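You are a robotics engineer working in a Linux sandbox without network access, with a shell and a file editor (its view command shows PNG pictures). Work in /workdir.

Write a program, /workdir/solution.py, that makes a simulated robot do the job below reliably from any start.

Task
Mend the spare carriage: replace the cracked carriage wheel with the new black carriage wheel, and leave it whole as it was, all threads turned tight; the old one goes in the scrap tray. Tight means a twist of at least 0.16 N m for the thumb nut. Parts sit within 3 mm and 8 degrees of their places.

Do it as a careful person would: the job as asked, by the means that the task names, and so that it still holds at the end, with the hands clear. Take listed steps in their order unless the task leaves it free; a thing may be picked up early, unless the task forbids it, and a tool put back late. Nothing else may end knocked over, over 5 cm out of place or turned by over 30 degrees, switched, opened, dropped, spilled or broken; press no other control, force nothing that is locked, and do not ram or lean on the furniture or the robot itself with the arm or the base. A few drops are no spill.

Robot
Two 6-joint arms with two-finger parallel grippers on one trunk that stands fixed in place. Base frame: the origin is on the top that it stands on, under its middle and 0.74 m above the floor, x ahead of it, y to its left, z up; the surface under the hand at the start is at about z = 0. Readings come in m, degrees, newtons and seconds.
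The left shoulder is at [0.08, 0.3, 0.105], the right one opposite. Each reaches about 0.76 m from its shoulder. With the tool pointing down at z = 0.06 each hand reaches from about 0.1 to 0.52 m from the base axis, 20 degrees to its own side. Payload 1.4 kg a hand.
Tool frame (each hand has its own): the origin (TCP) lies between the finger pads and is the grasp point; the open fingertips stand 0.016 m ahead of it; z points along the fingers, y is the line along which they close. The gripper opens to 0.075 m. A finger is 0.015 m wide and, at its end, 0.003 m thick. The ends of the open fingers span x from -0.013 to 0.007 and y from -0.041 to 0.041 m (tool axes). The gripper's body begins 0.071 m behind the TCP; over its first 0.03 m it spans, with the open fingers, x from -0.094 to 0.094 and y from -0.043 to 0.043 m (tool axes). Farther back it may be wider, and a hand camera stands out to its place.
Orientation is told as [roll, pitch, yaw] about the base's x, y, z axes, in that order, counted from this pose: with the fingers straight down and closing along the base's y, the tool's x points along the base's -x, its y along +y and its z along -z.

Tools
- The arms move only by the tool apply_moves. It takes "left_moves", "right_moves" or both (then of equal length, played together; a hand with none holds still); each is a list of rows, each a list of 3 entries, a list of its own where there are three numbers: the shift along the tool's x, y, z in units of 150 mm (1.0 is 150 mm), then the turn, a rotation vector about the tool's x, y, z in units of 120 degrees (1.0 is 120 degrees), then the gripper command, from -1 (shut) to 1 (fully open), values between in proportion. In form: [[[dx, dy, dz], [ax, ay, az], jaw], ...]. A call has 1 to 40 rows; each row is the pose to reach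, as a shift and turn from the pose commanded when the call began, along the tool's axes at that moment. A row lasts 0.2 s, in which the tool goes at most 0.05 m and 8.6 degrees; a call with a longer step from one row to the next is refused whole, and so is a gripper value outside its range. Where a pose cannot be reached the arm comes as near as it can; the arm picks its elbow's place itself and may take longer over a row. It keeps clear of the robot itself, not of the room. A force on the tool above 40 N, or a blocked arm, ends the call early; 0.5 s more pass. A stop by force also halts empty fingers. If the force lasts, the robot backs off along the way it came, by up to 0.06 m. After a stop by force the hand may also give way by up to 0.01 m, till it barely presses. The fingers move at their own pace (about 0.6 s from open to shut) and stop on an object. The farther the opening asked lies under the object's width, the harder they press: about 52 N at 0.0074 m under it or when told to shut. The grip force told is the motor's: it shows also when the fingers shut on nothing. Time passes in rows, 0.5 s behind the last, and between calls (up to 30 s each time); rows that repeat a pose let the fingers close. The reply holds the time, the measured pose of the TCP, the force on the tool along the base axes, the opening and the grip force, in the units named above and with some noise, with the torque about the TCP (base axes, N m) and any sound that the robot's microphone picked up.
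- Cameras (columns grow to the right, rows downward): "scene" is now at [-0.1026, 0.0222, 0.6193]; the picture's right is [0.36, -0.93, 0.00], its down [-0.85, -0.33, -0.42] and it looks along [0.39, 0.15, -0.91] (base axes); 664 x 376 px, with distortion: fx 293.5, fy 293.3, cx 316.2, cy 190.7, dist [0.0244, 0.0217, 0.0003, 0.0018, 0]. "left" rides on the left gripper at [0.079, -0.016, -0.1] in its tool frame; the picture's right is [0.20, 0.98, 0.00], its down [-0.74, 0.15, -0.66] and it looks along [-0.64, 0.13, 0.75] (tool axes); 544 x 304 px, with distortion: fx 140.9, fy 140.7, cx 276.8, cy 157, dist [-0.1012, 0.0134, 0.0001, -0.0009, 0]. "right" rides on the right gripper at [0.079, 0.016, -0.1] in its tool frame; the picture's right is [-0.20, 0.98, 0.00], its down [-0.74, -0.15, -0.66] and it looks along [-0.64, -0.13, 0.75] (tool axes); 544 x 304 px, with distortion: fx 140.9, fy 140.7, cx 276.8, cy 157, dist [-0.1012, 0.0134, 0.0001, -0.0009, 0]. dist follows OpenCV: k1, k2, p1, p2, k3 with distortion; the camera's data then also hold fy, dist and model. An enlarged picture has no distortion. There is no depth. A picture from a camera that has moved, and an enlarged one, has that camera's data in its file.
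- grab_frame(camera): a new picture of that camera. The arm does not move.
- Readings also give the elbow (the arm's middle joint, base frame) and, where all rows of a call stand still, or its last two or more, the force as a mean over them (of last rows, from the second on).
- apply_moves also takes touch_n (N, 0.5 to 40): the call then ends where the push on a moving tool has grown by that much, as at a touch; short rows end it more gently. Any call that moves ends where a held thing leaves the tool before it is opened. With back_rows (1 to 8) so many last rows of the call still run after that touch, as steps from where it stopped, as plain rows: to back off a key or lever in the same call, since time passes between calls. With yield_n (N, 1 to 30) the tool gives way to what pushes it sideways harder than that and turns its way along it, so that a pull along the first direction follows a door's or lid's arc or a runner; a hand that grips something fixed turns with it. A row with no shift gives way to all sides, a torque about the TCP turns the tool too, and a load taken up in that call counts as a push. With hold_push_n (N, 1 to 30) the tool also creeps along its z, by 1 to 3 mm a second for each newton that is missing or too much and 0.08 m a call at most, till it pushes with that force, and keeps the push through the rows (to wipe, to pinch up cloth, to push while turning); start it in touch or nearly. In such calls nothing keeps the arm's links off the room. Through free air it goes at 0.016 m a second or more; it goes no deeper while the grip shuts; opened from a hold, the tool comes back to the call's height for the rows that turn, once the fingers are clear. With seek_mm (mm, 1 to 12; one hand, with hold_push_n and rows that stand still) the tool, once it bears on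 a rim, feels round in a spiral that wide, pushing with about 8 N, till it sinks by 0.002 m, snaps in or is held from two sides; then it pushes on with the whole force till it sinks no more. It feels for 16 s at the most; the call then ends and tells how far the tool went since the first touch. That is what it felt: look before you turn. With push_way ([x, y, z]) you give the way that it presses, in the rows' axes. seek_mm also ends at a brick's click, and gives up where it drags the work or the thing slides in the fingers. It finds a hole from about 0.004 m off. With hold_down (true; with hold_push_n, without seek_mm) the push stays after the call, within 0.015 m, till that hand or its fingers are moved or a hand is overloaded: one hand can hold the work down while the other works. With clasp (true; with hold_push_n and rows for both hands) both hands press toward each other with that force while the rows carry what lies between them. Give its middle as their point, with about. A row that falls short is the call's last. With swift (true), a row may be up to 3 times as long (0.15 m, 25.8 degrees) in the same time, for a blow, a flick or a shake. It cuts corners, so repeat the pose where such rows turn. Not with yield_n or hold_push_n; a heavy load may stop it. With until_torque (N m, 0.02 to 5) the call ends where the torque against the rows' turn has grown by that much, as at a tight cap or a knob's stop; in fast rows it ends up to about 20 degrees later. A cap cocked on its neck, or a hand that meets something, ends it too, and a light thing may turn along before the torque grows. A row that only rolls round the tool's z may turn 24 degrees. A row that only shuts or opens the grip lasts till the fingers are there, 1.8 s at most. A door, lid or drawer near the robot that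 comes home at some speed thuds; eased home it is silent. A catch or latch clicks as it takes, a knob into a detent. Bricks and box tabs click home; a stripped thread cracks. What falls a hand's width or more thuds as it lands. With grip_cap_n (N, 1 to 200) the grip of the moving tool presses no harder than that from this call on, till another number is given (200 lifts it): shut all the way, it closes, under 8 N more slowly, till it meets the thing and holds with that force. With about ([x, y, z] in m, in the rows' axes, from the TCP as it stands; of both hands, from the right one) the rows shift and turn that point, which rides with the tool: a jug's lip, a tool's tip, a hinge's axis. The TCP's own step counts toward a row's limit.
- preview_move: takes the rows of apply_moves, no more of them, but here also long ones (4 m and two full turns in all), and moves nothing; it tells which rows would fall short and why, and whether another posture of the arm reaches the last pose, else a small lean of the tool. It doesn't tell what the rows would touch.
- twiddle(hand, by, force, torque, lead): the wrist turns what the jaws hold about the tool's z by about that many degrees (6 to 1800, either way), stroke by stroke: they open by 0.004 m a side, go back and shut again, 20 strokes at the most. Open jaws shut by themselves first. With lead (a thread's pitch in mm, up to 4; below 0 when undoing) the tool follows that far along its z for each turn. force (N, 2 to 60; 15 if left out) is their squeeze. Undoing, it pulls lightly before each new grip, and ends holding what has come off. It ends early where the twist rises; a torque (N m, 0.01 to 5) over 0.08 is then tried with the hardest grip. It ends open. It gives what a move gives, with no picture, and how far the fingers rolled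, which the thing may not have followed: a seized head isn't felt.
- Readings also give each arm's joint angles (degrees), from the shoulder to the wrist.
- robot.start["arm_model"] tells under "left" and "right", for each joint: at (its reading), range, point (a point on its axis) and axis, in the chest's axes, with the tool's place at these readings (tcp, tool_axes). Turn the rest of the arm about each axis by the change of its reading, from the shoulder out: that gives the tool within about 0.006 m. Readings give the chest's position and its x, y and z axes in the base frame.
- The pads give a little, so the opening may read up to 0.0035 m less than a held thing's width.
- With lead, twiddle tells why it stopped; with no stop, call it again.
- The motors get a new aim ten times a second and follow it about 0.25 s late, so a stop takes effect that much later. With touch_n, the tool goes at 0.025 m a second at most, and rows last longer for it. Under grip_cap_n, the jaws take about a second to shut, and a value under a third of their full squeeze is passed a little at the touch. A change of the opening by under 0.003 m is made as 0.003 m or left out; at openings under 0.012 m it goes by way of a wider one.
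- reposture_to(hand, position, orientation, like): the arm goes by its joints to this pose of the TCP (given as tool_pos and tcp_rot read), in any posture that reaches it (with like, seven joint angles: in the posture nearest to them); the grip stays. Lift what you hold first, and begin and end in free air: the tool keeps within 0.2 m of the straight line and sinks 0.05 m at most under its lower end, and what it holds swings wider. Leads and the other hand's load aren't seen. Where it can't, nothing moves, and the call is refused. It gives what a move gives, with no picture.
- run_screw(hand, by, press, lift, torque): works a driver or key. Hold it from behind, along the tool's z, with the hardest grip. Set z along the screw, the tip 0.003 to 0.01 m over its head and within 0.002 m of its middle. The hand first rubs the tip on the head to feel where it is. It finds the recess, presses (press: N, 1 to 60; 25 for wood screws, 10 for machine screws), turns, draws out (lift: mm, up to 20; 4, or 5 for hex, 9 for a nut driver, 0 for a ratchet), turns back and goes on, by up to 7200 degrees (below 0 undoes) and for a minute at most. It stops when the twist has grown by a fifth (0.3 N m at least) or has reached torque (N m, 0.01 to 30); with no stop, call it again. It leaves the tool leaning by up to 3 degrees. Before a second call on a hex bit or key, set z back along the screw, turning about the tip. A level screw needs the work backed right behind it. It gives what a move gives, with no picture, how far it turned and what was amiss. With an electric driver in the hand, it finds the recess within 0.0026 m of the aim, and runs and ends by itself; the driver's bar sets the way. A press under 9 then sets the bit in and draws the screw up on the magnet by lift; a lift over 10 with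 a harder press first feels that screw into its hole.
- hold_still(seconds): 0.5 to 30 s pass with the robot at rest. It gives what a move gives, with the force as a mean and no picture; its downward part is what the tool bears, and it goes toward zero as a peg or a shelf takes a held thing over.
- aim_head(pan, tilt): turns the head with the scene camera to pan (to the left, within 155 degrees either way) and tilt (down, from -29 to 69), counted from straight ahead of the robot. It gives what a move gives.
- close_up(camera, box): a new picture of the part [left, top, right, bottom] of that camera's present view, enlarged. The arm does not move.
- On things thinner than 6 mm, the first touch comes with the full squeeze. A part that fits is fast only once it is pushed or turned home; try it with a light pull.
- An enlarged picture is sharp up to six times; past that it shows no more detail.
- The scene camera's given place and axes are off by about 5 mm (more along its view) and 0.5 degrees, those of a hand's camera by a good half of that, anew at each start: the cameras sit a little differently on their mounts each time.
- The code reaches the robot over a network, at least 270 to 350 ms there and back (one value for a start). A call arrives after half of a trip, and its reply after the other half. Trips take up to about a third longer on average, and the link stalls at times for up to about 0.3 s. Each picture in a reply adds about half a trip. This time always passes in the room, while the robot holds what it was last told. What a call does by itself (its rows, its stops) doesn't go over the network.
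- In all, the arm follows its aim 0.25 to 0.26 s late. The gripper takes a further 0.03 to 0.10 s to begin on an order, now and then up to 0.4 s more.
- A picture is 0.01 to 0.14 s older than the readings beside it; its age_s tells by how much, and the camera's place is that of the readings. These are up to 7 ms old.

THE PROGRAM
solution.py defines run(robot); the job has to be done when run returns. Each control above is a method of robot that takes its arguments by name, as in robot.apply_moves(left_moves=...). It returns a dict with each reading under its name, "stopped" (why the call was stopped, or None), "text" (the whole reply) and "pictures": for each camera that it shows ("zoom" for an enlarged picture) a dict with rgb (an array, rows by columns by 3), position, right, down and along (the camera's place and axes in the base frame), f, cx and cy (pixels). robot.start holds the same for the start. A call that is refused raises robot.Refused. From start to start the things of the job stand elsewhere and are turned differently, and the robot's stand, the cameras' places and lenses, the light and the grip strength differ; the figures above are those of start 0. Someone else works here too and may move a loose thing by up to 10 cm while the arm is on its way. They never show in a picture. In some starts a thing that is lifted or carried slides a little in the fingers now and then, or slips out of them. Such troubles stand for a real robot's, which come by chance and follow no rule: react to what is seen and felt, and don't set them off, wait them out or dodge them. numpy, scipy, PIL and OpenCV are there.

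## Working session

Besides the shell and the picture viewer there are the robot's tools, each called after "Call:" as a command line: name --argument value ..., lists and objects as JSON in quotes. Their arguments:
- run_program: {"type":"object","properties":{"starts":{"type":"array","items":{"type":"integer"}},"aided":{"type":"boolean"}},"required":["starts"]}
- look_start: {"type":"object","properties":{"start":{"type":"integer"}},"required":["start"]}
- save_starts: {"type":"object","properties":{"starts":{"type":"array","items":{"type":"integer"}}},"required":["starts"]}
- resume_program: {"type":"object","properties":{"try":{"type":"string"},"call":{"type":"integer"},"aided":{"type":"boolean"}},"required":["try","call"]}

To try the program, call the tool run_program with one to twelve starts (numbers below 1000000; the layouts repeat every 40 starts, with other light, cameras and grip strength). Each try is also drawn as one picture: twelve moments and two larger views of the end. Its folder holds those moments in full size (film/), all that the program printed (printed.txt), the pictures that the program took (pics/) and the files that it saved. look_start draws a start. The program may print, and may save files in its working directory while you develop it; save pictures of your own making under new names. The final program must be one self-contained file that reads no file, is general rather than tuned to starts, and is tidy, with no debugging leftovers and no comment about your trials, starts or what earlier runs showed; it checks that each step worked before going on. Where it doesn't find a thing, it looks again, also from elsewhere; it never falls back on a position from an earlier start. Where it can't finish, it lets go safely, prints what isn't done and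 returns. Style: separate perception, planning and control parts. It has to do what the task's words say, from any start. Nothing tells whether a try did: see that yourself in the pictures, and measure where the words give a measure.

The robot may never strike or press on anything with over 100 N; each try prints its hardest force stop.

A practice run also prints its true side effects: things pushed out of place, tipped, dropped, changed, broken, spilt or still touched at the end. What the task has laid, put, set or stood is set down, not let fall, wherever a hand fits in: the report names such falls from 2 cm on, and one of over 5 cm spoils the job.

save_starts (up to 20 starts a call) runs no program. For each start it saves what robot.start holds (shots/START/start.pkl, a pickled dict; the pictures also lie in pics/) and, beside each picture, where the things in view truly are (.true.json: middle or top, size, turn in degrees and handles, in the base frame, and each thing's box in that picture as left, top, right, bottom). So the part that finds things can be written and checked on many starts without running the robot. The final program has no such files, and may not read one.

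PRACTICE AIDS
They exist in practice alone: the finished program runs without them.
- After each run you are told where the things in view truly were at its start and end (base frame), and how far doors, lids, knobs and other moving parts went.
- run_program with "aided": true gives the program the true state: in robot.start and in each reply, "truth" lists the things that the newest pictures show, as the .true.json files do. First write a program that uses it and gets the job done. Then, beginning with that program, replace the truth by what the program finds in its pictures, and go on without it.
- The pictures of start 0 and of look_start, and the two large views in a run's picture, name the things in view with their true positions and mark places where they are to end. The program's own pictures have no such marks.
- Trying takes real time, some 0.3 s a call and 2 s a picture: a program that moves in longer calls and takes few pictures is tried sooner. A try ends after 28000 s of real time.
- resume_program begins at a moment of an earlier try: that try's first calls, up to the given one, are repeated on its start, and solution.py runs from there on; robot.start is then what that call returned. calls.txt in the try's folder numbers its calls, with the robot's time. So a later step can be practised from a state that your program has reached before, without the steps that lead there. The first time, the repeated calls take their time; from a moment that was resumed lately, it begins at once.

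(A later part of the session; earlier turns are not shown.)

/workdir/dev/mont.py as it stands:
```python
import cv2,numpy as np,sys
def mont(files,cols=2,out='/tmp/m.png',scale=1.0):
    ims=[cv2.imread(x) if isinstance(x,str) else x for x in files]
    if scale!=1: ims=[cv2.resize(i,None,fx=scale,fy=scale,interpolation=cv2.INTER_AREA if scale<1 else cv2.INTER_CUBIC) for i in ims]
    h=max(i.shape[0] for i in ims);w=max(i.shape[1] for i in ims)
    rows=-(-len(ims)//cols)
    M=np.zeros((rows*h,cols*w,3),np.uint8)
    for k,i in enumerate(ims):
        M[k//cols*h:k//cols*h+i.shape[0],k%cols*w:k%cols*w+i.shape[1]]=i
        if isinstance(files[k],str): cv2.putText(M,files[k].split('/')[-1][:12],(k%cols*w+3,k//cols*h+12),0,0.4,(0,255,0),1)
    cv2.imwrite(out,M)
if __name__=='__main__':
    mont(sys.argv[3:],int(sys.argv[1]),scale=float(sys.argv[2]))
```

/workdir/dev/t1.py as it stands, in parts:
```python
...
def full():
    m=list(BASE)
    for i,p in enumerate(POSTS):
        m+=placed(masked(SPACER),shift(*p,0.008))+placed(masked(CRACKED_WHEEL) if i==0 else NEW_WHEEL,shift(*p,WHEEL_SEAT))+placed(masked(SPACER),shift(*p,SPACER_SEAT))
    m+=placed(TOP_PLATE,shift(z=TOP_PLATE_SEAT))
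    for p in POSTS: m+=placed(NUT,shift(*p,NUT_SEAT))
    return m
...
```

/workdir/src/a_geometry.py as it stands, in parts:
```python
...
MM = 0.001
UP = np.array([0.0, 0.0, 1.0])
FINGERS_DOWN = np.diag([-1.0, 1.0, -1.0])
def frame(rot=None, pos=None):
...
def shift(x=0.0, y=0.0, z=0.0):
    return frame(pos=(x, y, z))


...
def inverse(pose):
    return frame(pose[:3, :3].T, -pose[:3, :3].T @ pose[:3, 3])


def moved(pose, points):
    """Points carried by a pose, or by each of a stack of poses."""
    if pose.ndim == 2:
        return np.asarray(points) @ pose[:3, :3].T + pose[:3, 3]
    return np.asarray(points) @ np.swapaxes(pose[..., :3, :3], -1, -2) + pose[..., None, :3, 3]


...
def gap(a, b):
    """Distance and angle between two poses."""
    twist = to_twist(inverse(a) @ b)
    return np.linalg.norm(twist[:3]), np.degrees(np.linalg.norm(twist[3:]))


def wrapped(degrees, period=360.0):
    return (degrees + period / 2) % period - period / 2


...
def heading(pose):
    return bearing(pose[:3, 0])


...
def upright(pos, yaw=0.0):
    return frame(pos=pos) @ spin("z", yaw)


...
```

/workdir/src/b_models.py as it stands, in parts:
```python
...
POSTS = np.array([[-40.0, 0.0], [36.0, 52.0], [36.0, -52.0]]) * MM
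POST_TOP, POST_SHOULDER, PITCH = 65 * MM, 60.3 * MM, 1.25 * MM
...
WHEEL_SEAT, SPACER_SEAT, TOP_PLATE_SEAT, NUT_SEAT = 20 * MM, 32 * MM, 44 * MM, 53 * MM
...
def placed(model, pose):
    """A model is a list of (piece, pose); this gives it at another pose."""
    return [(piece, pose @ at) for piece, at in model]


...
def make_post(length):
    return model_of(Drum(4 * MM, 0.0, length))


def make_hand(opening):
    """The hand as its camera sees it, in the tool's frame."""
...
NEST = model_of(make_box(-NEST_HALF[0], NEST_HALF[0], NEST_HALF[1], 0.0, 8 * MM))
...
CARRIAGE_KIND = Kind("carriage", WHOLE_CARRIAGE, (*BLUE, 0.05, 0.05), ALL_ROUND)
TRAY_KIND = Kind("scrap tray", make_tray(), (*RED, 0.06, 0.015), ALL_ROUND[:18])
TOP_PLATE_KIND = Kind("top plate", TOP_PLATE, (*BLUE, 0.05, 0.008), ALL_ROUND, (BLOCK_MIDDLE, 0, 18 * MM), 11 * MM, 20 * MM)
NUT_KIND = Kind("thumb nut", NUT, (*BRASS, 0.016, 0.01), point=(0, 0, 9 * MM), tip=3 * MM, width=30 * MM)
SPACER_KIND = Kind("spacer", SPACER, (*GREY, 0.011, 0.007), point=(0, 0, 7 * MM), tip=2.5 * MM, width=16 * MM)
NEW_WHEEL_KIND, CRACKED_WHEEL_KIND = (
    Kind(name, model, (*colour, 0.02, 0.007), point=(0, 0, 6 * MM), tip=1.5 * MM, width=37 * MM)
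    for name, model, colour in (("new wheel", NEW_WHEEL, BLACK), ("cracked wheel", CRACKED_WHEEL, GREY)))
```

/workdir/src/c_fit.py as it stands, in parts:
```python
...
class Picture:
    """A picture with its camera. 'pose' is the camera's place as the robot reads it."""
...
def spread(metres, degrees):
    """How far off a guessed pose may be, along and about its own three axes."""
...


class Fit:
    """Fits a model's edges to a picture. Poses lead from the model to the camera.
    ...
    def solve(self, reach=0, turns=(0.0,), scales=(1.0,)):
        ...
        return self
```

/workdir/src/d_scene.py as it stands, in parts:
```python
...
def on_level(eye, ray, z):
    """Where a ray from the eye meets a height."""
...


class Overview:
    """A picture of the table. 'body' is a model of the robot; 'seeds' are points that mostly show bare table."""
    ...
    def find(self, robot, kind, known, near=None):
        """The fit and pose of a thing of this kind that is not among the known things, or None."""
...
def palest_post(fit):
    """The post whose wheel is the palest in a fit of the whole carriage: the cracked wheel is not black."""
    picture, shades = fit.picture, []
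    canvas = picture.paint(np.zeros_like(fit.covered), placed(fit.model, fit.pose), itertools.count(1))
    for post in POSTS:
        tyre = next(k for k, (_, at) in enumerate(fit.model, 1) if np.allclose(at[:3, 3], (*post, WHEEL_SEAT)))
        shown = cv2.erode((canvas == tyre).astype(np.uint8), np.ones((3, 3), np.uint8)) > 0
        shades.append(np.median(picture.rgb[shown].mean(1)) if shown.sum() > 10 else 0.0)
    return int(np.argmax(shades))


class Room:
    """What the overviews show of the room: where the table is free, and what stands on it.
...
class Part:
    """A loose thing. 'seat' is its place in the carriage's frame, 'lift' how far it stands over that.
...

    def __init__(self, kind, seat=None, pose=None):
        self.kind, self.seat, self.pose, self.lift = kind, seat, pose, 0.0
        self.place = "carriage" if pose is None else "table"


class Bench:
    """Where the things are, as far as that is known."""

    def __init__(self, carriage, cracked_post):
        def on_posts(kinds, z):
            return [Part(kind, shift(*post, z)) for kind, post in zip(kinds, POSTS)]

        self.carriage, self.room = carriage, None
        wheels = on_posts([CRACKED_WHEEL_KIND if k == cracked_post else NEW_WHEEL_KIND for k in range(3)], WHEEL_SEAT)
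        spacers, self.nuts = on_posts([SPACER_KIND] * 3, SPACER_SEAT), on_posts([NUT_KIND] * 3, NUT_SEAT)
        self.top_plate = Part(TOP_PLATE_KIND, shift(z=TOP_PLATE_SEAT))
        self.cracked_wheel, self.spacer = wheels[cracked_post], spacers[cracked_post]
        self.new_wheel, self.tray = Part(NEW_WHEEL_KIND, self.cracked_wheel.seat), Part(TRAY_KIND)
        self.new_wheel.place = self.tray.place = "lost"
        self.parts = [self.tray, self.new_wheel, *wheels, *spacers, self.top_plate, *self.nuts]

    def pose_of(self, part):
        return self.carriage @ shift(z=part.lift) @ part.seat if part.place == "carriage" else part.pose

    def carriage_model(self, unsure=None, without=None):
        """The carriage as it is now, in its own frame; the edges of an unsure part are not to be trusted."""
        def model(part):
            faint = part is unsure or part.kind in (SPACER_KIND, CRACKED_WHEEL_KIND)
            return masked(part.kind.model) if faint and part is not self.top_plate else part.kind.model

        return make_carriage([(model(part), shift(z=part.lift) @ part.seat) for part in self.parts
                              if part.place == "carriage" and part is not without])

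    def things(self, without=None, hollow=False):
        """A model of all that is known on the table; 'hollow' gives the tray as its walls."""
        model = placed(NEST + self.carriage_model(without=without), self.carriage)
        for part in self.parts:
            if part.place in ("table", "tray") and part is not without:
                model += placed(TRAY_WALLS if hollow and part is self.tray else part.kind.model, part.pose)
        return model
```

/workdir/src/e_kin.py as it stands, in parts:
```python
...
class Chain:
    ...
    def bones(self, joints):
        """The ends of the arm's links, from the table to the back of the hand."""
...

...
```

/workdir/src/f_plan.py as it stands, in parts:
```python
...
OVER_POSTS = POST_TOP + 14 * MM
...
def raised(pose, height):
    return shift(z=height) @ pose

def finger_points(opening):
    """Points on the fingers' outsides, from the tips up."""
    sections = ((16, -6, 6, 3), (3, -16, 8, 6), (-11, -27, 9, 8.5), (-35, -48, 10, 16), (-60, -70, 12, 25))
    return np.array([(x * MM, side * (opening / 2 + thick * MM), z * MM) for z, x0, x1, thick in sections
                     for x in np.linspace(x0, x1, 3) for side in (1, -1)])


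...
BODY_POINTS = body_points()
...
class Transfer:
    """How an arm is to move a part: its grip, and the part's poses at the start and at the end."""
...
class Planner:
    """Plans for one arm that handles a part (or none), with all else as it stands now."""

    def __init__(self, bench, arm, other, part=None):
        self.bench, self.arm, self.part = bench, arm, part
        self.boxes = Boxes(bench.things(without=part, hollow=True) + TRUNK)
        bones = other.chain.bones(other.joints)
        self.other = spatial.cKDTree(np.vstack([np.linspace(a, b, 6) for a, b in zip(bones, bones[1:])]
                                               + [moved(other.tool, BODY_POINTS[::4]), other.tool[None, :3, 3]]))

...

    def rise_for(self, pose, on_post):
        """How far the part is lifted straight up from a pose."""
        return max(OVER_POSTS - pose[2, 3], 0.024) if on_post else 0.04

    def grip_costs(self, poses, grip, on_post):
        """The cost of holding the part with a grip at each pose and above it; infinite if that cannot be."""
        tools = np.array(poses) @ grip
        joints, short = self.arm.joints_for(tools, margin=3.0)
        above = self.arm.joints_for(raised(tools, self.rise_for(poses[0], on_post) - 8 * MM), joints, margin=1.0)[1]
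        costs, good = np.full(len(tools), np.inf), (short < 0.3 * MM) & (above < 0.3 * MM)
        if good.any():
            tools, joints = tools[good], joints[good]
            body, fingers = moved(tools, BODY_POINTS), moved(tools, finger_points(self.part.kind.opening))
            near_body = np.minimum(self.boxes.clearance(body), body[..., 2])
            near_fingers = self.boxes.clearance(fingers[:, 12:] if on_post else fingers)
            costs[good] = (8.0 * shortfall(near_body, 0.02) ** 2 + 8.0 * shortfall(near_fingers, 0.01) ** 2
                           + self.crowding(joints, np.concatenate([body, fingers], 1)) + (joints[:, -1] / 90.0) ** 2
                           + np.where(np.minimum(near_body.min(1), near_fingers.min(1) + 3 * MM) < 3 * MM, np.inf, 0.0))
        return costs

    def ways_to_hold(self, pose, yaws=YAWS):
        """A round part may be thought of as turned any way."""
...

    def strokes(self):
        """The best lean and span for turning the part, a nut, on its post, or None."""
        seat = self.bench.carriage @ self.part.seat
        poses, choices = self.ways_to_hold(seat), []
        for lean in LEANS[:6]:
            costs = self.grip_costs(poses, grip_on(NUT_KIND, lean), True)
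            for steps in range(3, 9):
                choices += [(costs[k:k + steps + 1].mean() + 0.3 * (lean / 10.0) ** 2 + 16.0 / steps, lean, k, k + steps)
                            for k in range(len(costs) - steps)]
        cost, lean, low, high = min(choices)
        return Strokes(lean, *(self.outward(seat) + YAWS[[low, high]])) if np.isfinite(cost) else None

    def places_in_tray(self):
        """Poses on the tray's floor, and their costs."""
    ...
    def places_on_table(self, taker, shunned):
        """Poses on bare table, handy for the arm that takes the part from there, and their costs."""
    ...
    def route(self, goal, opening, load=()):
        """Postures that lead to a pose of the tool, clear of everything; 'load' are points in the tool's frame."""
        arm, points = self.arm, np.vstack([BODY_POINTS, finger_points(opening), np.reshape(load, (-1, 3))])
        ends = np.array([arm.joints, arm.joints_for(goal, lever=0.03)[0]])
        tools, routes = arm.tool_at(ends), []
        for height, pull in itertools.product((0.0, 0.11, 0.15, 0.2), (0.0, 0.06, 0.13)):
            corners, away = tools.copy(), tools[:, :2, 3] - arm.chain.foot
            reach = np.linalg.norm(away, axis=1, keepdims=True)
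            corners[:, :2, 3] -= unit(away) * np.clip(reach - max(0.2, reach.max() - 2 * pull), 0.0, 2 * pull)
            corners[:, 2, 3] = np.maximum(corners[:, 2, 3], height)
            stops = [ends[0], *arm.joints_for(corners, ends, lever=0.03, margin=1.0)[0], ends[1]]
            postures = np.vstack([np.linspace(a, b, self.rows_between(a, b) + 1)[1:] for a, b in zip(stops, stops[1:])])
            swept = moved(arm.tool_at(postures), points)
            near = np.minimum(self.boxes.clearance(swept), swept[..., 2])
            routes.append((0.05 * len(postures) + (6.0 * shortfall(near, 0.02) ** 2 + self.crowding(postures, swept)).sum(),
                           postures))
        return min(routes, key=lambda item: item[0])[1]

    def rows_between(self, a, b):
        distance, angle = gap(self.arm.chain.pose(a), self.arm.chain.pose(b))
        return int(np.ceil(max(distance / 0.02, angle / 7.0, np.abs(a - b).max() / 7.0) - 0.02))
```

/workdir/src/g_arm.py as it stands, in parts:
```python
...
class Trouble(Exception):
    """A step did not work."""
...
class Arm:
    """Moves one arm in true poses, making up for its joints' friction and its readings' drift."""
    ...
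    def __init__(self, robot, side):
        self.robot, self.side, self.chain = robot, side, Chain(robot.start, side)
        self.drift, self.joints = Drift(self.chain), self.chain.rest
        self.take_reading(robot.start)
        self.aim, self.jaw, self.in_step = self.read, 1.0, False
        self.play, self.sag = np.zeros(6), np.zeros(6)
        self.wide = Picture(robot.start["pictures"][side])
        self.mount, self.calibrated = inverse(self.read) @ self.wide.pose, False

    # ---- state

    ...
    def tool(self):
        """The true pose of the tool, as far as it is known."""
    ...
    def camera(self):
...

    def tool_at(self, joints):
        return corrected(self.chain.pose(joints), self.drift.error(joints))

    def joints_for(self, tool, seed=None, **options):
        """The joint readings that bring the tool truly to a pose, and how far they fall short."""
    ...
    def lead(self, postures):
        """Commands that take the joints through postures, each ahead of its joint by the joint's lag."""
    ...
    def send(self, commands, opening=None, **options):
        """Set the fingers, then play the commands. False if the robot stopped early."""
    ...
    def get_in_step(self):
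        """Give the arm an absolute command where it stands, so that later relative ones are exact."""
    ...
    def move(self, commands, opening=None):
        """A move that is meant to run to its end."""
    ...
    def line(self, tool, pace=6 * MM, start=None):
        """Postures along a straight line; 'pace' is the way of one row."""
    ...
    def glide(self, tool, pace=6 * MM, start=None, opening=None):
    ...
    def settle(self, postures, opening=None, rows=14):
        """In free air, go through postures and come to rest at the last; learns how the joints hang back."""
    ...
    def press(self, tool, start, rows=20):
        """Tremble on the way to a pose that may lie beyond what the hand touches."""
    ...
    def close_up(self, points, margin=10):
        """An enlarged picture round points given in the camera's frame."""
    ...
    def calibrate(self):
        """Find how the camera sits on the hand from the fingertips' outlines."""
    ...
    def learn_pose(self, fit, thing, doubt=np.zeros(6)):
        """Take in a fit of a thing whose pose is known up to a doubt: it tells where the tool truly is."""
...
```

```bash
cd /workdir && cat > src/dd_eye.py <<'E'


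# ======================================================================
# Perception: the hand camera
# ======================================================================

class Eye:
    """Measures things with an arm's hand camera, and from them where the tool truly is."""

    GOOD = 0.6

    def __init__(self, bench, arm):
        self.bench, self.arm, self.knows_carriage = bench, arm, False

    def fit(self, model, pose, doubt, reach, turns=(0.0,), in_front=(), margin=10):
        arm = self.arm
        to_camera = inverse(arm.camera)
        hull = np.vstack([moved(at, piece.hull) for piece, at in placed(model, to_camera @ pose)])
        cover = placed(make_hand(arm.opening), inverse(arm.mount)) + placed(in_front, to_camera)
        return Fit(arm.close_up(hull, margin), model, to_camera @ pose, doubt, cover).solve(reach, turns)

    def carriage(self, load=(), unsure=None):
        """Learn the tool's pose from the carriage; 'load' is a model of what the hand holds."""
        searches = [(0, (0.0,)), (24, (0.0,)), (70, (-8.0, -4.0, 0.0, 4.0, 8.0))]
        for reach, turns in searches if self.knows_carriage else searches[2:]:
            fit = self.fit(self.bench.carriage_model(unsure), self.bench.carriage, spread(0.02, 6.0), reach, turns, load)
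            if fit.share > (self.GOOD if reach else 0.8) and fit.count > 40:
                self.arm.learn_pose(fit, self.bench.carriage)
                self.knows_carriage = True
                return
        raise Trouble("the hand camera does not show the carriage")

    def posts_over(self, kind, pose):
        """The ends of the posts that stand out of a part."""
        top = moved(pose, kind.model[0][0].hull)[:, 2].max()
        feet = moved(self.bench.carriage, np.c_[POSTS, np.full(3, top)])
        return [entry for foot in feet if top < POST_TOP and np.linalg.norm(foot[:2] - pose[:2, 3]) < kind.radius
                for entry in placed(make_post(POST_TOP - top), shift(*foot))]

    def part(self, kind, pose, doubt, reach=24):
        """The pose of a part that is expected near a pose, or None."""
        fit = self.fit(kind.model, pose, doubt, reach, in_front=self.posts_over(kind, pose))
        return self.arm.camera @ fit.pose if fit.share > self.GOOD and fit.count > 15 else None

    def lift_of(self, nut):
        """How far a nut stands over its seat."""
        self.carriage(unsure=nut)
        pose = self.part(NUT_KIND, self.bench.pose_of(nut), spread((0.4 * MM, 0.4 * MM, 4 * MM), (2.0, 2.0, 0.01)))
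        if pose is None:
            raise Trouble("the thumb nut is not seen on its post")
        return pose[2, 3] - NUT_SEAT

    def hold_on(self, kind, hold):
        """A held part's pose in the tool's frame, or None; it can slide along the pads and pivot between them."""
        for doubt, reach in ((spread((3 * MM, 0.7 * MM, 3 * MM), (1.0, 3.0, 0.01 if kind.round else 1.5)), 24),
                             (spread((6 * MM, 1 * MM, 6 * MM), (2.0, 12.0, 0.01 if kind.round else 3.0)), 60)):
            pose = self.part(kind, self.arm.tool @ hold, doubt, reach)
            if pose is not None:
                return inverse(self.arm.tool) @ pose
        return None

    def locate(self, part, load=(), near=False):
        """Measure a part that stands on the table or in the tray; False if it is not seen there."""
        kind, arm = part.kind, self.arm
        doubt = spread((0.015, 0.015, 0.004), (1.5, 1.5, 0.01 if kind.round else 6.0))
        turns = (0.0,) if kind.round or near else (-6.0, 0.0, 6.0)
        fit = self.fit(kind.model, part.pose, doubt, 24 if near else 90, turns, load, 10 if near else 24)
        if fit.share <= self.GOOD or fit.count <= 15:
            return False
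        arm.learn_pose(fit, part.pose, spread((0.03, 0.03, 0.5 * MM), (0.2, 0.2, 90.0)))
        pose, eye = arm.camera @ fit.pose, arm.camera[:3, 3]
        part.pose = upright(on_level(eye, pose[:3, 3] - eye, part.pose[2, 3]), heading(pose))
        return True
E
cat > src/h_worker.py <<'E'


# ======================================================================
# Control: handling the parts
# ======================================================================

class Worker:
    """What one arm can do at the bench. 'part' is what it holds, 'hold' that part's pose in the tool's frame."""

    FREE_LIFT = POST_SHOULDER - NUT_SEAT
    SNUG_TWIST, TIGHT_TWIST = 0.2, 0.33
    NUDGES = [(0.0, 0.0)] * 2 + [(radius * np.cos(angle), radius * np.sin(angle)) for radius in (1.6 * MM, 3.2 * MM)
                                 for angle in np.radians([0, 180, 90, 270, 45, 225, 135, 315])]

    def __init__(self, bench, arm, other):
        self.bench, self.arm, self.other, self.eye = bench, arm, other, Eye(bench, arm)
        self.part, self.hold = None, None

    def planner(self, part=None):
        return Planner(self.bench, self.arm, self.other, part)

    @property
    def load(self):
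        return placed(self.part.kind.model, self.arm.tool @ self.hold) if self.part else []

    # ---- moving about

    def travel(self, tool, opening=None):
        arm = self.arm
        arm.get_in_step()
        load = moved(self.hold, self.part.kind.hull[::3]) if self.part else ()
        postures = self.planner(self.part).route(tool, arm.opening if opening is None else opening, load)
        arm.move(arm.lead(postures), opening)

    def rise(self, height, pace=5 * MM):
        self.arm.get_in_step()
        self.arm.glide(raised(self.arm.tool, height), pace)

    def rest(self):
        if np.abs(self.arm.joints - self.arm.rest).max() > 5.0:
            self.travel(self.arm.tool_at(self.arm.rest), Arm.FULL_OPENING)

    def look_at(self, part, near):
        """Measure where a part stands relative to the hand."""
        if part.place == "carriage":
            self.eye.carriage(unsure=part)
        elif not self.eye.locate(part, self.load, near):
            part.place = "lost"
            raise Trouble(f"the {part.kind.name} is not where it was")

    def close_in(self, part, grip, yaw):
        """Bring the open fingers round a part; a round one is thought of as having that heading."""
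        def goal(height=0.0):
            pose = self.bench.pose_of(part)
            return raised(upright(pose[:3, 3], yaw if part.kind.round else heading(pose)) @ grip, height)

        arm, on_post = self.arm, part.place == "carriage"
        height = rise_for(self.bench.pose_of(part), on_post)
        if on_post and not self.eye.knows_carriage:
            self.travel(goal(height + 0.03), part.kind.opening)
            self.look_at(part, False)
        self.travel(goal(height), part.kind.opening)
        self.look_at(part, False)
        arm.glide(goal(0.6 * height))
        self.look_at(part, True)
        arm.settle(arm.line(goal(3 * MM)))
        for _ in range(4):
            self.look_at(part, True)
            arm.settle(arm.line(goal()))
            if gap(arm.tool, goal())[0] < 1.6 * MM:
                return
        if gap(arm.tool, goal())[0] > 4 * MM:
            raise Trouble(f"the fingers do not get round the {part.kind.name}")

    # ---- taking and putting

    def grips(self, kind):
        return -4.5 * MM < self.arm.opening - kind.width < 2 * MM

    def check_hold(self):
        """Measure how the part lies in the fingers."""
        hold = self.eye.hold_on(self.part.kind, self.hold) if self.grips(self.part.kind) else None
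        if hold is None:
            raise Trouble(f"the {self.part.kind.name} is not held properly")
        self.hold = hold

    def grasp(self, part, transfer):
        self.close_in(part, transfer.grip, heading(transfer.start))
        self.arm.move([], Arm.SHUT)
        if not self.grips(part.kind):
            raise Trouble(f"the fingers did not close on the {part.kind.name}")
        pose = self.bench.pose_of(part)
        hold = inverse(self.arm.tool) @ upright(pose[:3, 3], heading(transfer.start) if part.kind.round else heading(pose))
        self.part, self.hold, part.pose, part.place = part, hold, pose, "hand"
        self.check_hold()

    def take(self, part, transfer):
        """Grip a part and lift it clear."""
        on_post = part.place == "carriage"
        self.grasp(part, transfer)
        if on_post:
            foot, hold = part.pose[2, 3], self.hold
            self.rise(6 * MM, 1.5 * MM)
            self.eye.carriage(self.load)
            self.check_hold()
            if (self.arm.tool @ self.hold)[2, 3] < foot + 1.5 * MM and part.kind is NUT_KIND:
                self.arm.glide(upright(part.pose[:3, 3], heading(self.arm.tool @ hold)) @ inverse(hold), 2 * MM)
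                self.release("carriage")
                part.lift -= PITCH
                raise Trouble("the thumb nut is still on its thread")
        pose = self.arm.tool @ self.hold
        goal = raised(upright(part.pose[:3, 3], heading(pose)), rise_for(part.pose, on_post))
        self.arm.glide(goal @ inverse(self.hold), 3 * MM if on_post else 5 * MM)
        self.check_hold()

    def release(self, place):
        """Ease the press and open the fingers."""
        part, arm = self.part, self.arm
        arm.glide(arm.tool)
        pose = arm.tool @ self.hold
        arm.move([], part.kind.opening)
        self.part, part.place = None, place
        return pose

    def set_down(self, end, place):
        """Stand the held part on the table or in the tray."""
        part, arm, tray = self.part, self.arm, self.bench.tray
        self.travel(raised(end, 0.045) @ inverse(self.hold))
        self.check_hold()
        if place == "tray":
            within = inverse(tray.pose) @ end
            self.look_at(tray, False)
            end = tray.pose @ within
        aim = end @ inverse(self.hold)
        arm.glide(raised(aim, 0.03))
        arm.settle(arm.line(raised(aim, 6 * MM)), rows=10)
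        arm.glide(raised(aim, -4 * MM), 1.5 * MM)
        if (arm.tool @ self.hold)[2, 3] > end[2, 3] + 5 * MM:
            self.rise(0.05)
            raise Trouble(f"something is in the way of the {part.kind.name}")
        pose = self.release(place)
        part.pose = upright((*pose[:2, 3], end[2, 3]), heading(pose))
        self.rise(0.02)
        self.look_at(part, True)
        self.rise(0.025)

    def fit_on(self, end):
        """Thread the held part onto its post and slide it down; a nut stops where the thread begins."""
        part, arm = self.part, self.arm
        floor = POST_SHOULDER if part.kind is NUT_KIND else end[2, 3]
        bias = np.zeros(3)

        def aim(z, nudge=(0.0, 0.0)):
            return upright((*(end[:2, 3] + bias[:2] + nudge), z), heading(end) + bias[2]) @ inverse(self.hold)

        def measure():
            self.eye.carriage(self.load)
            self.check_hold()
            return arm.tool @ self.hold

        self.travel(aim(OVER_POSTS + (0.0 if self.eye.knows_carriage else 0.03)))
        measure()
        arm.settle(arm.line(aim(POST_TOP + 6 * MM)))
        level = measure()[2, 3]
        for nudge in self.NUDGES:
            arm.press(aim(min(level, POST_TOP) - 8 * MM, nudge), aim(min(level, POST_TOP) + 3 * MM, nudge))
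            pose = measure()
            level = pose[2, 3]
            if floor + 2 * MM < level < POST_SHOULDER - 2.5 * MM:
                arm.glide(aim(floor + 2 * MM), 2.5 * MM)
                arm.press(aim(floor - 4 * MM), aim(floor + 2 * MM), 10)
                pose = measure()
                level = pose[2, 3]
            miss = np.r_[end[:2, 3] + nudge - pose[:2, 3], 0.0 if part.kind.round else wrapped(heading(end) - heading(pose))]
            if level < floor + 1.8 * MM and np.linalg.norm(end[:2, 3] - pose[:2, 3]) < 3 * MM:
                break
            bias += 0.6 * miss
        else:
            self.rise(OVER_POSTS - level, 3 * MM)
            raise Trouble(f"the {part.kind.name} does not go onto its post")
        self.release("carriage")
        part.lift = floor - end[2, 3]
        self.rise(rise_for(self.bench.pose_of(part), True))
        self.eye.carriage(unsure=part)
        seat = self.bench.pose_of(part)
        pose = self.eye.part(part.kind, seat, spread((0.5 * MM, 0.5 * MM, 4 * MM), (2.0, 2.0, 0.01 if part.kind.round else 1.0)))
        if pose is None or gap(pose, seat)[0] > 2.5 * MM:
            part.place, part.pose = "lost", seat
            raise Trouble(f"the {part.kind.name} is not seen in its place")

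    # ---- turning the thumb nuts

    def arc(self, nut, strokes, start, end, step, climb=0.0):
        """Postures that take the hand round a nut from one heading to another, and up by 'climb'."""
        shares = np.linspace(0.0, 1.0, int(np.ceil(abs(end - start) / step)) + 1)[1:]
        foot = self.bench.pose_of(nut)[:3, 3]
        tools = [upright(foot + share * climb * UP, start + share * (end - start)) @ strokes.grip for share in shares]
        return self.arm.joints_for(np.array(tools), self.arm.joints)[0]

    def turn(self, nut, strokes, start, end, step=7.5, **options):
        """Grip the nut and turn it, following its thread. False if the twist ended that early."""
        arm = self.arm
        climb = np.clip(nut.lift + PITCH * (end - start) / 360.0, 0.0, self.FREE_LIFT) - nut.lift
        postures = self.arc(nut, strokes, start, end, step, climb - (1 * MM if end < start else 0.0))
        whole = arm.send(arm.lead([*postures, postures[-1]]), Arm.SHUT, **options)
        if not self.grips(NUT_KIND) or not (whole or options):
            raise Trouble(arm.stopped or "the fingers lost the thumb nut")
        nut.lift += climb if whole else 0.0
        return whole

    def swing_back(self, nut, strokes, end):
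        """Open the fingers and take them round the nut to a heading."""
        arm = self.arm
        if not arm.in_step:
            arm.move([], NUT_KIND.opening)
            arm.get_in_step()
        start = end + wrapped(heading(arm.tool @ inverse(strokes.grip)) - end)
        arm.settle(self.arc(nut, strokes, start, end + 1e-3, 7.5), NUT_KIND.opening, 10)

    def unscrew(self, nut, strokes):
        """Turn a nut until it sits loose on the end of its post."""
        self.close_in(nut, strokes.grip, strokes.low)
        span, to_go = strokes.high - strokes.low, np.inf
        for count in range(1, int(14 * 360 / span)):
            self.turn(nut, strokes, strokes.low, strokes.high)
            self.swing_back(nut, strokes, strokes.low)
            to_go -= span
            if count % 3 == 0 or to_go <= 0:
                nut.lift = float(np.clip(self.eye.lift_of(nut), 0.0, self.FREE_LIFT))
                if nut.lift > self.FREE_LIFT - PITCH:
                    to_go = min(to_go, 360 * (self.FREE_LIFT - nut.lift) / PITCH + 240)
                    if to_go <= 0:
                        nut.lift = self.FREE_LIFT
                        self.rise(rise_for(self.bench.pose_of(nut), True))
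                        return
        raise Trouble("the thumb nut does not come loose")

    def tighten(self, nut, strokes, friction):
        """Turn on in small steps until the twist, less the joints' own friction, is ample."""
        arm, yaw = self.arm, strokes.high
        arm.move([], Arm.SHUT)
        while yaw > strokes.low + 4.0 and self.grips(NUT_KIND):
            step = 4.0 if yaw == strokes.high or arm.twist - friction < 0.5 * self.TIGHT_TWIST else 2.0
            postures = self.arc(nut, strokes, yaw, yaw - step, 2.0)
            arm.move(arm.lead([*postures, postures[-1], postures[-1]]))
            yaw -= step
            if arm.twist - friction >= self.TIGHT_TWIST:
                return self.grips(NUT_KIND)
        return False

    def screw_down(self, nut, strokes):
        """Turn a nut down its thread and tight."""
        self.close_in(nut, strokes.grip, strokes.high)
        span, frictions = strokes.high - strokes.low, []
        for count in range(1, int(14 * 360 / span)):
            free = self.turn(nut, strokes, strokes.high, strokes.low, 4.0 if nut.lift < PITCH else 7.5,
                             until_torque=self.SNUG_TWIST)
            frictions += [self.arm.twist] if free else []
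            self.swing_back(nut, strokes, strokes.high)
            if count % 3 == 0 or not free:
                nut.lift = float(np.clip(self.eye.lift_of(nut), 0.0, self.FREE_LIFT))
            if not free and nut.lift < PITCH:
                if self.tighten(nut, strokes, max(np.median(frictions or [0.1]), 0.0)):
                    self.arm.move([], NUT_KIND.opening)
                    self.rise(rise_for(self.bench.pose_of(nut), True))
                    nut.lift, nut.tight = 0.0, True
                    return
                self.swing_back(nut, strokes, strokes.high)
        raise Trouble("the thumb nut does not get tight")
E
cat > src/i_job.py <<'E'


# ======================================================================
# The job
# ======================================================================

class Job:
    """Takes the carriage apart, swaps the wheel and builds it up again."""

    ATTEMPTS = 6
    PANS, TILT = (0, 30, -30), 58

    def __init__(self, robot):
        self.robot, self.bench = robot, Bench()
        left, right = Arm(robot, "left"), Arm(robot, "right")
        self.workers = [Worker(self.bench, left, right), Worker(self.bench, right, left)]
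        self.overviews, self.shunned = [], []

    # ---- looking round

    def overview(self, pan):
        self.robot.aim_head(pan=pan, tilt=self.TILT)
        picture = Picture(self.robot.grab_frame(camera="scene")["pictures"]["scene"])
        body = [entry for worker in self.workers for entry in worker.arm.chain.body(worker.arm.joints)]
        self.overviews = self.overviews[-5:] + [Overview(picture, picture.pose, body)]
        return self.overviews[-1]

    def viewpoints(self):
        """Overviews with the arms at rest, then with each arm swung out of the way."""
        for worker in self.workers:
            worker.rest()
        yield from map(self.overview, self.PANS)
        for worker in self.workers:
            arm, side = worker.arm, np.sign(worker.arm.chain.foot[1])
            for swing, reach in ((-40 * side, 0.2), (0, 0.33)):
                worker.travel(arm.hovering(swing, reach))
                yield self.overview(30 * side)
            worker.rest()

    def spot_things(self, view, parts):
        """Look for the carriage and for lost parts in the newest overview; True once all are found."""
        bench = self.bench
        if bench.carriage is None:
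            found = view.find(self.robot, CARRIAGE_KIND, [])
            if found is None:
                return False
            bench.set_carriage(found[1], palest_post(found[0]))
        for part in parts:
            if part.place == "lost":
                found = view.find(self.robot, part.kind, bench.things(), None if part.pose is None else part.pose[:3, 3])
                if found is not None:
                    part.place, part.pose = "table", found[1]
        return all(part.place != "lost" for part in parts)

    def map_room(self):
        self.bench.room = Room(self.overviews, self.bench.things())

    def survey(self):
        """Find the carriage, the tray and the new wheel, and map the room round them."""
        bench = self.bench
        wanted = [bench.tray, bench.new_wheel]
        for worker in self.workers:
            worker.arm.calibrate()
        for pan in self.PANS:
            self.spot_things(self.overview(pan), wanted)
        self.map_room()
        for count, view in enumerate(self.viewpoints(), 1):
            if self.spot_things(view, wanted) and count >= len(self.PANS):
                break
        else:
            raise Trouble("the carriage, the scrap tray or the new wheel is not found")
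        self.map_room()
        self.workers.sort(key=lambda worker: np.linalg.norm(bench.carriage[:2, 3] - worker.arm.chain.foot))

    def search(self, part):
        if part.place == "lost" and not any(self.spot_things(view, [part]) for view in self.viewpoints()):
            raise Trouble(f"the {part.kind.name} is not found")

    # ---- steps; each can be taken up again from wherever it broke off

    def engage(self, worker):
        for other in self.workers:
            if other is not worker:
                other.rest()
        worker.arm.calibrate()
        return worker

    def plan_transfer(self, part, place, worker, taker):
        bench, planner = self.bench, worker.planner(part)
        if place == "carriage":
            ends = planner.ways_to_hold(bench.carriage @ part.seat)
            costs = np.zeros(len(ends))
        elif place == "tray":
            ends, costs = planner.places_in_tray()
        else:
            ends, costs = planner.places_on_table(taker.arm, self.shunned)
        if not ends:
            return None
        if worker.part is part:
            return planner.delivery(inverse(worker.hold), ends, costs, place == "carriage")
        return planner.transfer(planner.ways_to_hold(bench.pose_of(part)), ends, costs, place == "carriage")

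    def bring(self, part, place, taker=None):
        """Move a part to its seat on the carriage, into the tray, or to a free place on the table."""
        self.search(part)
        if place == "tray":
            self.search(self.bench.tray)
        taker, plans = taker or self.workers[0], []
        for worker in [worker for worker in self.workers if worker.part is part] or self.workers:
            transfer = self.plan_transfer(part, place, worker, taker)
            if transfer is not None:
                plans.append((transfer.cost + 3.0 * len(plans), worker, transfer))
                if transfer.cost < 3.0:
                    break
        if not plans:
            raise Trouble(f"no arm can bring the {part.kind.name} to the {place}")
        _, worker, transfer = min(plans, key=lambda plan: plan[0])
        if worker.part is not part:
            self.engage(worker).take(part, transfer)
        if place == "carriage":
            worker.fit_on(transfer.end)
        else:
            worker.set_down(transfer.end, place)

    def turner(self, nut):
        """A worker that can turn a nut, and its strokes."""
        for worker in self.workers:
            strokes = worker.planner(nut).strokes()
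            if strokes is not None:
                return self.engage(worker), strokes
        raise Trouble("no arm can turn the thumb nut")

    def remove(self, part):
        if part.kind is NUT_KIND and part.place == "carriage" and part.lift < Worker.FREE_LIFT:
            worker, strokes = self.turner(part)
            part.tight = False
            worker.unscrew(part, strokes)
        self.search(part)
        if part.place != "table":
            self.bring(part, "table")

    def scrap(self, part):
        self.bring(part, "tray")

    def install(self, part):
        if part.place != "carriage":
            self.bring(part, "carriage")
        if part.kind is NUT_KIND:
            worker, strokes = self.turner(part)
            worker.screw_down(part, strokes)

    def steps(self):
        bench = self.bench
        stack = [bench.spacer, bench.top_plate]
        return ([(self.remove, part) for part in bench.nuts + stack[::-1]] + [(self.scrap, bench.cracked_wheel)]
                + [(self.install, part) for part in [bench.new_wheel] + stack + bench.nuts])

    def recover(self):
        """After trouble: note what has left the fingers, and get the hands clear."""
        for worker in self.workers:
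            worker.recover()

    def run(self):
        self.survey()
        for step, part in self.steps():
            for attempt in range(self.ATTEMPTS):
                try:
                    step(part)
                    break
                except Trouble as trouble:
                    self.note(trouble)
                    self.recover()
            else:
                raise Trouble(f"could not {step.__name__} the {part.kind.name}")
        for worker in self.workers:
            worker.rest()

    def note(self, trouble):
        print("Trying again:", trouble)


def run(robot):
    job = Job(robot)
    try:
        job.run()
    except Trouble as trouble:
        print("Not done:", trouble)
E
python3 - <<'E'
import re
p='/workdir/src/d_scene.py'; s=open(p).read()
old=s[s.index('class Bench:'):s.index('    def pose_of(self, part):')]
new='''class Bench:
    """Where the things are, as far as that is known."""

    def __init__(self):
        self.carriage, self.room = None, None
        self.tray, self.new_wheel = Part(TRAY_KIND), Part(NEW_WHEEL_KIND)
        self.nuts, self.top_plate = self.on_posts([NUT_KIND] * 3, NUT_SEAT), Part(TOP_PLATE_KIND, shift(z=TOP_PLATE_SEAT))
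        self.cracked_wheel, self.spacer, self.parts = None, None, []

    @staticmethod
    def on_posts(kinds, z):
        return [Part(kind, shift(*post, z)) for kind, post in zip(kinds, POSTS)]

    def set_carriage(self, pose, cracked_post):
        wheels = self.on_posts([CRACKED_WHEEL_KIND if k == cracked_post else NEW_WHEEL_KIND for k in range(3)], WHEEL_SEAT)
        spacers = self.on_posts([SPACER_KIND] * 3, SPACER_SEAT)
        self.carriage, self.cracked_wheel, self.spacer = pose, wheels[cracked_post], spacers[cracked_post]
        self.new_wheel.seat = self.cracked_wheel.seat
        self.parts = [self.tray, self.new_wheel, *wheels, *spacers, self.top_plate, *self.nuts]

'''
s=s.replace(old,new)
s=s.replace('''    def __init__(self, kind, seat=None, pose=None):
        self.kind, self.seat, self.pose, self.lift = kind, seat, pose, 0.0
        self.place = "carriage" if pose is None else "table"
''','''    def __init__(self, kind, seat=None):
        self.kind, self.seat, self.pose, self.lift, self.tight = kind, seat, None, 0.0, True
        self.place = "lost" if seat is None else "carriage"
''')
s=s.replace('''        model = placed(NEST + self.carriage_model(without=without), self.carriage)
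''','''        model = placed(NEST + self.carriage_model(without=without), self.carriage) if self.parts else []
''')
open(p,'w').write(s)

p='/workdir/src/f_plan.py'; s=open(p).read()
s=s.replace('''    def rise_for(self, pose, on_post):
        """How far the part is lifted straight up from a pose."""
        return max(OVER_POSTS - pose[2, 3], 0.024) if on_post else 0.04

''','')
s=s.replace('self.rise_for(','rise_for(')
s=s.replace('''def finger_points(opening):''','''def rise_for(pose, on_post):
    """How far a part is lifted straight up from a pose."""
    return max(OVER_POSTS - pose[2, 3], 0.024) if on_post else 0.04


def finger_points(opening):''')
s=s.replace('''"""Plans for one arm that handles a part (or none), with all else as it stands now."""''','''"""Plans for one arm that handles a part (or none), while the other arm rests."""''')
s=s.replace('''        bones = other.chain.bones(other.joints)
''','''        bones, tool = other.chain.bones(other.rest), other.chain.pose(other.rest)
''').replace("[moved(other.tool, BODY_POINTS[::4]), other.tool[None, :3, 3]]","[moved(tool, BODY_POINTS[::4]), tool[None, :3, 3]]")
s=s.replace('''    def strokes(self):''','''    def delivery(self, grip, ends, extra_costs, to_post):
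        """The best of the end poses for a part that is held already, or None."""
        costs = self.grip_costs(ends, grip, to_post) + extra_costs
        return Transfer(costs.min(), self.arm, grip, None, ends[np.argmin(costs)]) if np.isfinite(costs.min()) else None

    def strokes(self):''')
s=s.replace("return int(np.ceil(max(distance / 0.02, angle / 7.0, np.abs(a - b).max() / 7.0) - 0.02))","return int(np.ceil(max(distance / 0.02, angle / 7.0, np.abs(a - b).max() / 7.0) - 0.02))")
s=s.replace('''            postures = np.vstack([np.linspace(a, b, self.rows_between(a, b) + 1)[1:] for a, b in zip(stops, stops[1:])])
''','''            postures = np.vstack([np.linspace(a, b, self.rows_between(a, b) + 1)[1:] for a, b in zip(stops, stops[1:])]
                                 + [ends[1]])
''')
open(p,'w').write(s)

p='/workdir/src/g_arm.py'; s=open(p).read()
s=s.replace('''        self.mount, self.calibrated = inverse(self.read) @ self.wide.pose, False
''','''        self.mount, self.calibrated = inverse(self.read) @ self.wide.pose, False
        self.rest = self.chain.joints_for(self.hovering(0.0, 0.2))[0]
''')
s=s.replace('''    def tool_at(self, joints):''','''    def hovering(self, swing, reach):
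        """A pose of the tool well over the table, so far round and out from the arm's foot."""
        return upright((*self.chain.foot, 0.15), swing) @ shift(reach) @ frame(FINGERS_DOWN)

    def tool_at(self, joints):''')
open(p,'w').write(s)

p='/workdir/src/h_worker.py'; s=open(p).read()
s=s.replace('''    def look_at(self, part, near):''','''    def recover(self):
        """Note if the held part is gone, and draw an empty hand up."""
        arm, part = self.arm, self.part
        if part is not None and not self.grips(part.kind):
            self.part, part.place, part.pose = None, "lost", arm.tool @ self.hold
        if self.part is None and arm.tool[2, 3] < OVER_POSTS + 0.015:
            arm.move([], max(arm.opening + 0.015, 0.04) if arm.jaw < 0 else None)
            self.rise(OVER_POSTS + 0.025 - arm.tool[2, 3])

    def look_at(self, part, near):''')
open(p,'w').write(s)
E
cat > dev/t6.py <<'E'
"""offline planner test on saved starts"""
from lib import *
class R: pass
def truth_bench(s):
    st=pickle.load(open(f'../shots/{s}/start.pkl','rb'))
    T=[t for c in ('scene','left','right') for t in json.load(open(f'../shots/{s}/pics/000_{c}.true.json'))['things']]
    r=R(); r.start=st; job=Job(r); b=job.bench
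    tp=[t for t in T if t['name']=='carriage plate'][0]; top=[t for t in T if t['name']=='top plate'][0]
    b.set_carriage(upright([*tp['centre'][:2],0],top['yaw']+90),0)
    w=[t for t in T if t['name'][0]=='b' and t['centre'][2]<.01]; tr=[t for t in T if t['name']=='scrap tray']
    if w: b.new_wheel.place,b.new_wheel.pose='table',upright([*w[0]['centre'][:2],0])
    if tr: b.tray.place,b.tray.pose='table',upright([*tr[0]['centre'][:2],0],tr[0]['yaw']+(90 if tr[0]['size'][0]<tr[0]['size'][1] else 0))
    pic=Picture(st['pictures']['scene'])
    job.overviews=[Overview(pic,pic.pose,[e for w in job.workers for e in w.arm.chain.body(w.arm.joints)])]; job.map_room()
    job.workers.sort(key=lambda worker: np.linalg.norm(b.carriage[:2, 3] - worker.arm.chain.foot))
    return job
def lean_of(g): return round(float(np.degrees(np.arctan2(g[0,2],-g[2,2]))))
if __name__=='__main__':
  for s in map(int,sys.argv[1:]):
    job=truth_bench(s); b=job.bench; t0=time.time(); out=[]
    for step,part in job.steps():
        place={'remove':'table','scrap':'tray','install':'carriage'}[step.__name__]
        txt=''
        if part.kind is NUT_KIND and place=='table':
            k=job.workers[0].planner(part).strokes(); txt='S-- ' if k is None else f'S{k.lean}/{k.high-k.low:.0f} '
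        if part.place=='lost' or (place=='tray' and b.tray.place=='lost'): out.append('??'); part.place=place if place!='tray' else 'lost'; continue
        ts=[job.plan_transfer(part,place,w,job.workers[0]) for w in (job.workers if part.kind in (NEW_WHEEL_KIND,CRACKED_WHEEL_KIND) else job.workers[:1])]
        out.append(txt+'|'.join('--' if t is None else f'{lean_of(t.grip)}:{t.cost:.1f}' for t in ts))
        ts=[t for t in ts if t]
        part.place=place
        if ts: part.pose=ts[0].end
        elif place!='carriage': part.place='lost'
    print(s,job.workers[0].arm.side,f'{time.time()-t0:.0f}s',', '.join(out),flush=True)
E
cd dev && python3 t6.py 0 1 4 7
```

```text
Traceback (most recent call last):
  File "/workdir/dev/t6.py", line 20, in <module>
    job=truth_bench(s); b=job.bench; t0=time.time(); out=[]
  File "/workdir/dev/t6.py", line 12, in truth_bench
    if tr: b.tray.place,b.tray.pose='table',upright([*tr[0]['centre'][:2],0],tr[0]['yaw']+(90 if tr[0]['size'][0]<tr[0]['size'][1] else 0))
                                                      ~~~~~^^^^^^^^^^
KeyError: 'centre'
```

```bash
cd /workdir && python3 - <<'E'
import json
for t in json.load(open('shots/4/pics/000_scene.true.json'))['things']: print(t)
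E
```

```text
{'name': 'black carriage wheel', 'centre': [0.227, 0.172, 0.006], 'size': [0.037, 0.037, 0.012], 'yaw': -138.0, 'tilt': 0, 'foot_top_z': [0.0, 0.012], 'box': [279, 199, 295, 214]}
{'name': 'wheel spacer', 'centre': [0.444, 0.238, 0.014], 'size': [0.016, 0.016, 0.012], 'yaw': -135.0, 'tilt': 0, 'foot_top_z': [0.008, 0.02]}
{'name': 'black carriage wheel', 'centre': [0.444, 0.238, 0.026], 'size': [0.037, 0.037, 0.012], 'yaw': -135.0, 'tilt': 0, 'foot_top_z': [0.02, 0.032], 'box': [281, 128, 287, 136]}
{'name': 'wheel spacer', 'centre': [0.371, 0.164, 0.014], 'size': [0.016, 0.016, 0.012], 'yaw': -135.0, 'tilt': 0, 'foot_top_z': [0.008, 0.02]}
{'name': 'wheel spacer', 'centre': [0.371, 0.164, 0.038], 'size': [0.016, 0.016, 0.012], 'yaw': -135.0, 'tilt': 0, 'foot_top_z': [0.032, 0.044]}
{'name': 'black carriage wheel', 'centre': [0.371, 0.164, 0.026], 'size': [0.037, 0.037, 0.012], 'yaw': -135.0, 'tilt': 0, 'foot_top_z': [0.02, 0.032], 'box': [299, 154, 314, 163]}
{'name': 'top plate', 'centre': [0.38, 0.228, 0.058], 'size': [0.134, 0.106, 0.028], 'yaw': -135.0, 'tilt': 0, 'foot_top_z': [0.044, 0.072], 'box': [263, 122, 314, 158]}
{'name': 'thumb nut', 'centre': [0.354, 0.255, 0.06], 'size': [0.03, 0.03, 0.014], 'yaw': -135.0, 'tilt': 0, 'foot_top_z': [0.053, 0.067], 'box': [263, 140, 275, 152]}
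{'name': 'thumb nut', 'centre': [0.444, 0.238, 0.06], 'size': [0.03, 0.03, 0.014], 'yaw': -135.0, 'tilt': 0, 'foot_top_z': [0.053, 0.067], 'box': [281, 116, 293, 127]}
{'name': 'thumb nut', 'centre': [0.371, 0.164, 0.06], 'size': [0.03, 0.03, 0.014], 'yaw': -135.0, 'tilt': 0, 'foot_top_z': [0.053, 0.067], 'box': [300, 142, 312, 154]}
{'name': 'cracked carriage wheel', 'centre': [0.354, 0.255, 0.026], 'size': [0.037, 0.037, 0.012], 'yaw': -135.0, 'tilt': 0, 'foot_top_z': [0.02, 0.032], 'box': [264, 152, 279, 161]}
{'name': 'scrap tray', 'top': [0.566, 0.431, 0.004], 'size': [0.116, 0.096], 'yaw': -131.0}
{'name': 'carriage plate', 'centre': [0.382, 0.226, 0.032], 'size': [0.15, 0.124, 0.064], 'yaw': -135.0, 'tilt': 0, 'foot_top_z': [0.0, 0.065], 'box': [254, 119, 319, 183]}
{'name': 'duct tape', 'centre': [0.233, -0.361, 0.024], 'size': [0.115, 0.115, 0.048], 'yaw': -115.0, 'tilt': 0, 'foot_top_z': [0.0, 0.048], 'box': [497, 227, 577, 290]}
{'name': 'scrap tray', 'centre': [0.566, 0.431, 0.015], 'size': [0.13, 0.11, 0.03], 'yaw': -131.0, 'tilt': 0, 'foot_top_z': [0.0, 0.03], 'box': [214, 81, 266, 115]}
{'name': 'leaflet', 'centre': [0.502, -0.023, 0.133], 'size': [0.42, 0.193, 0.265], 'yaw': -131.0, 'tilt': 0, 'foot_top_z': [0.0, 0.265], 'box': [314, -5, 521, 212]}
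```

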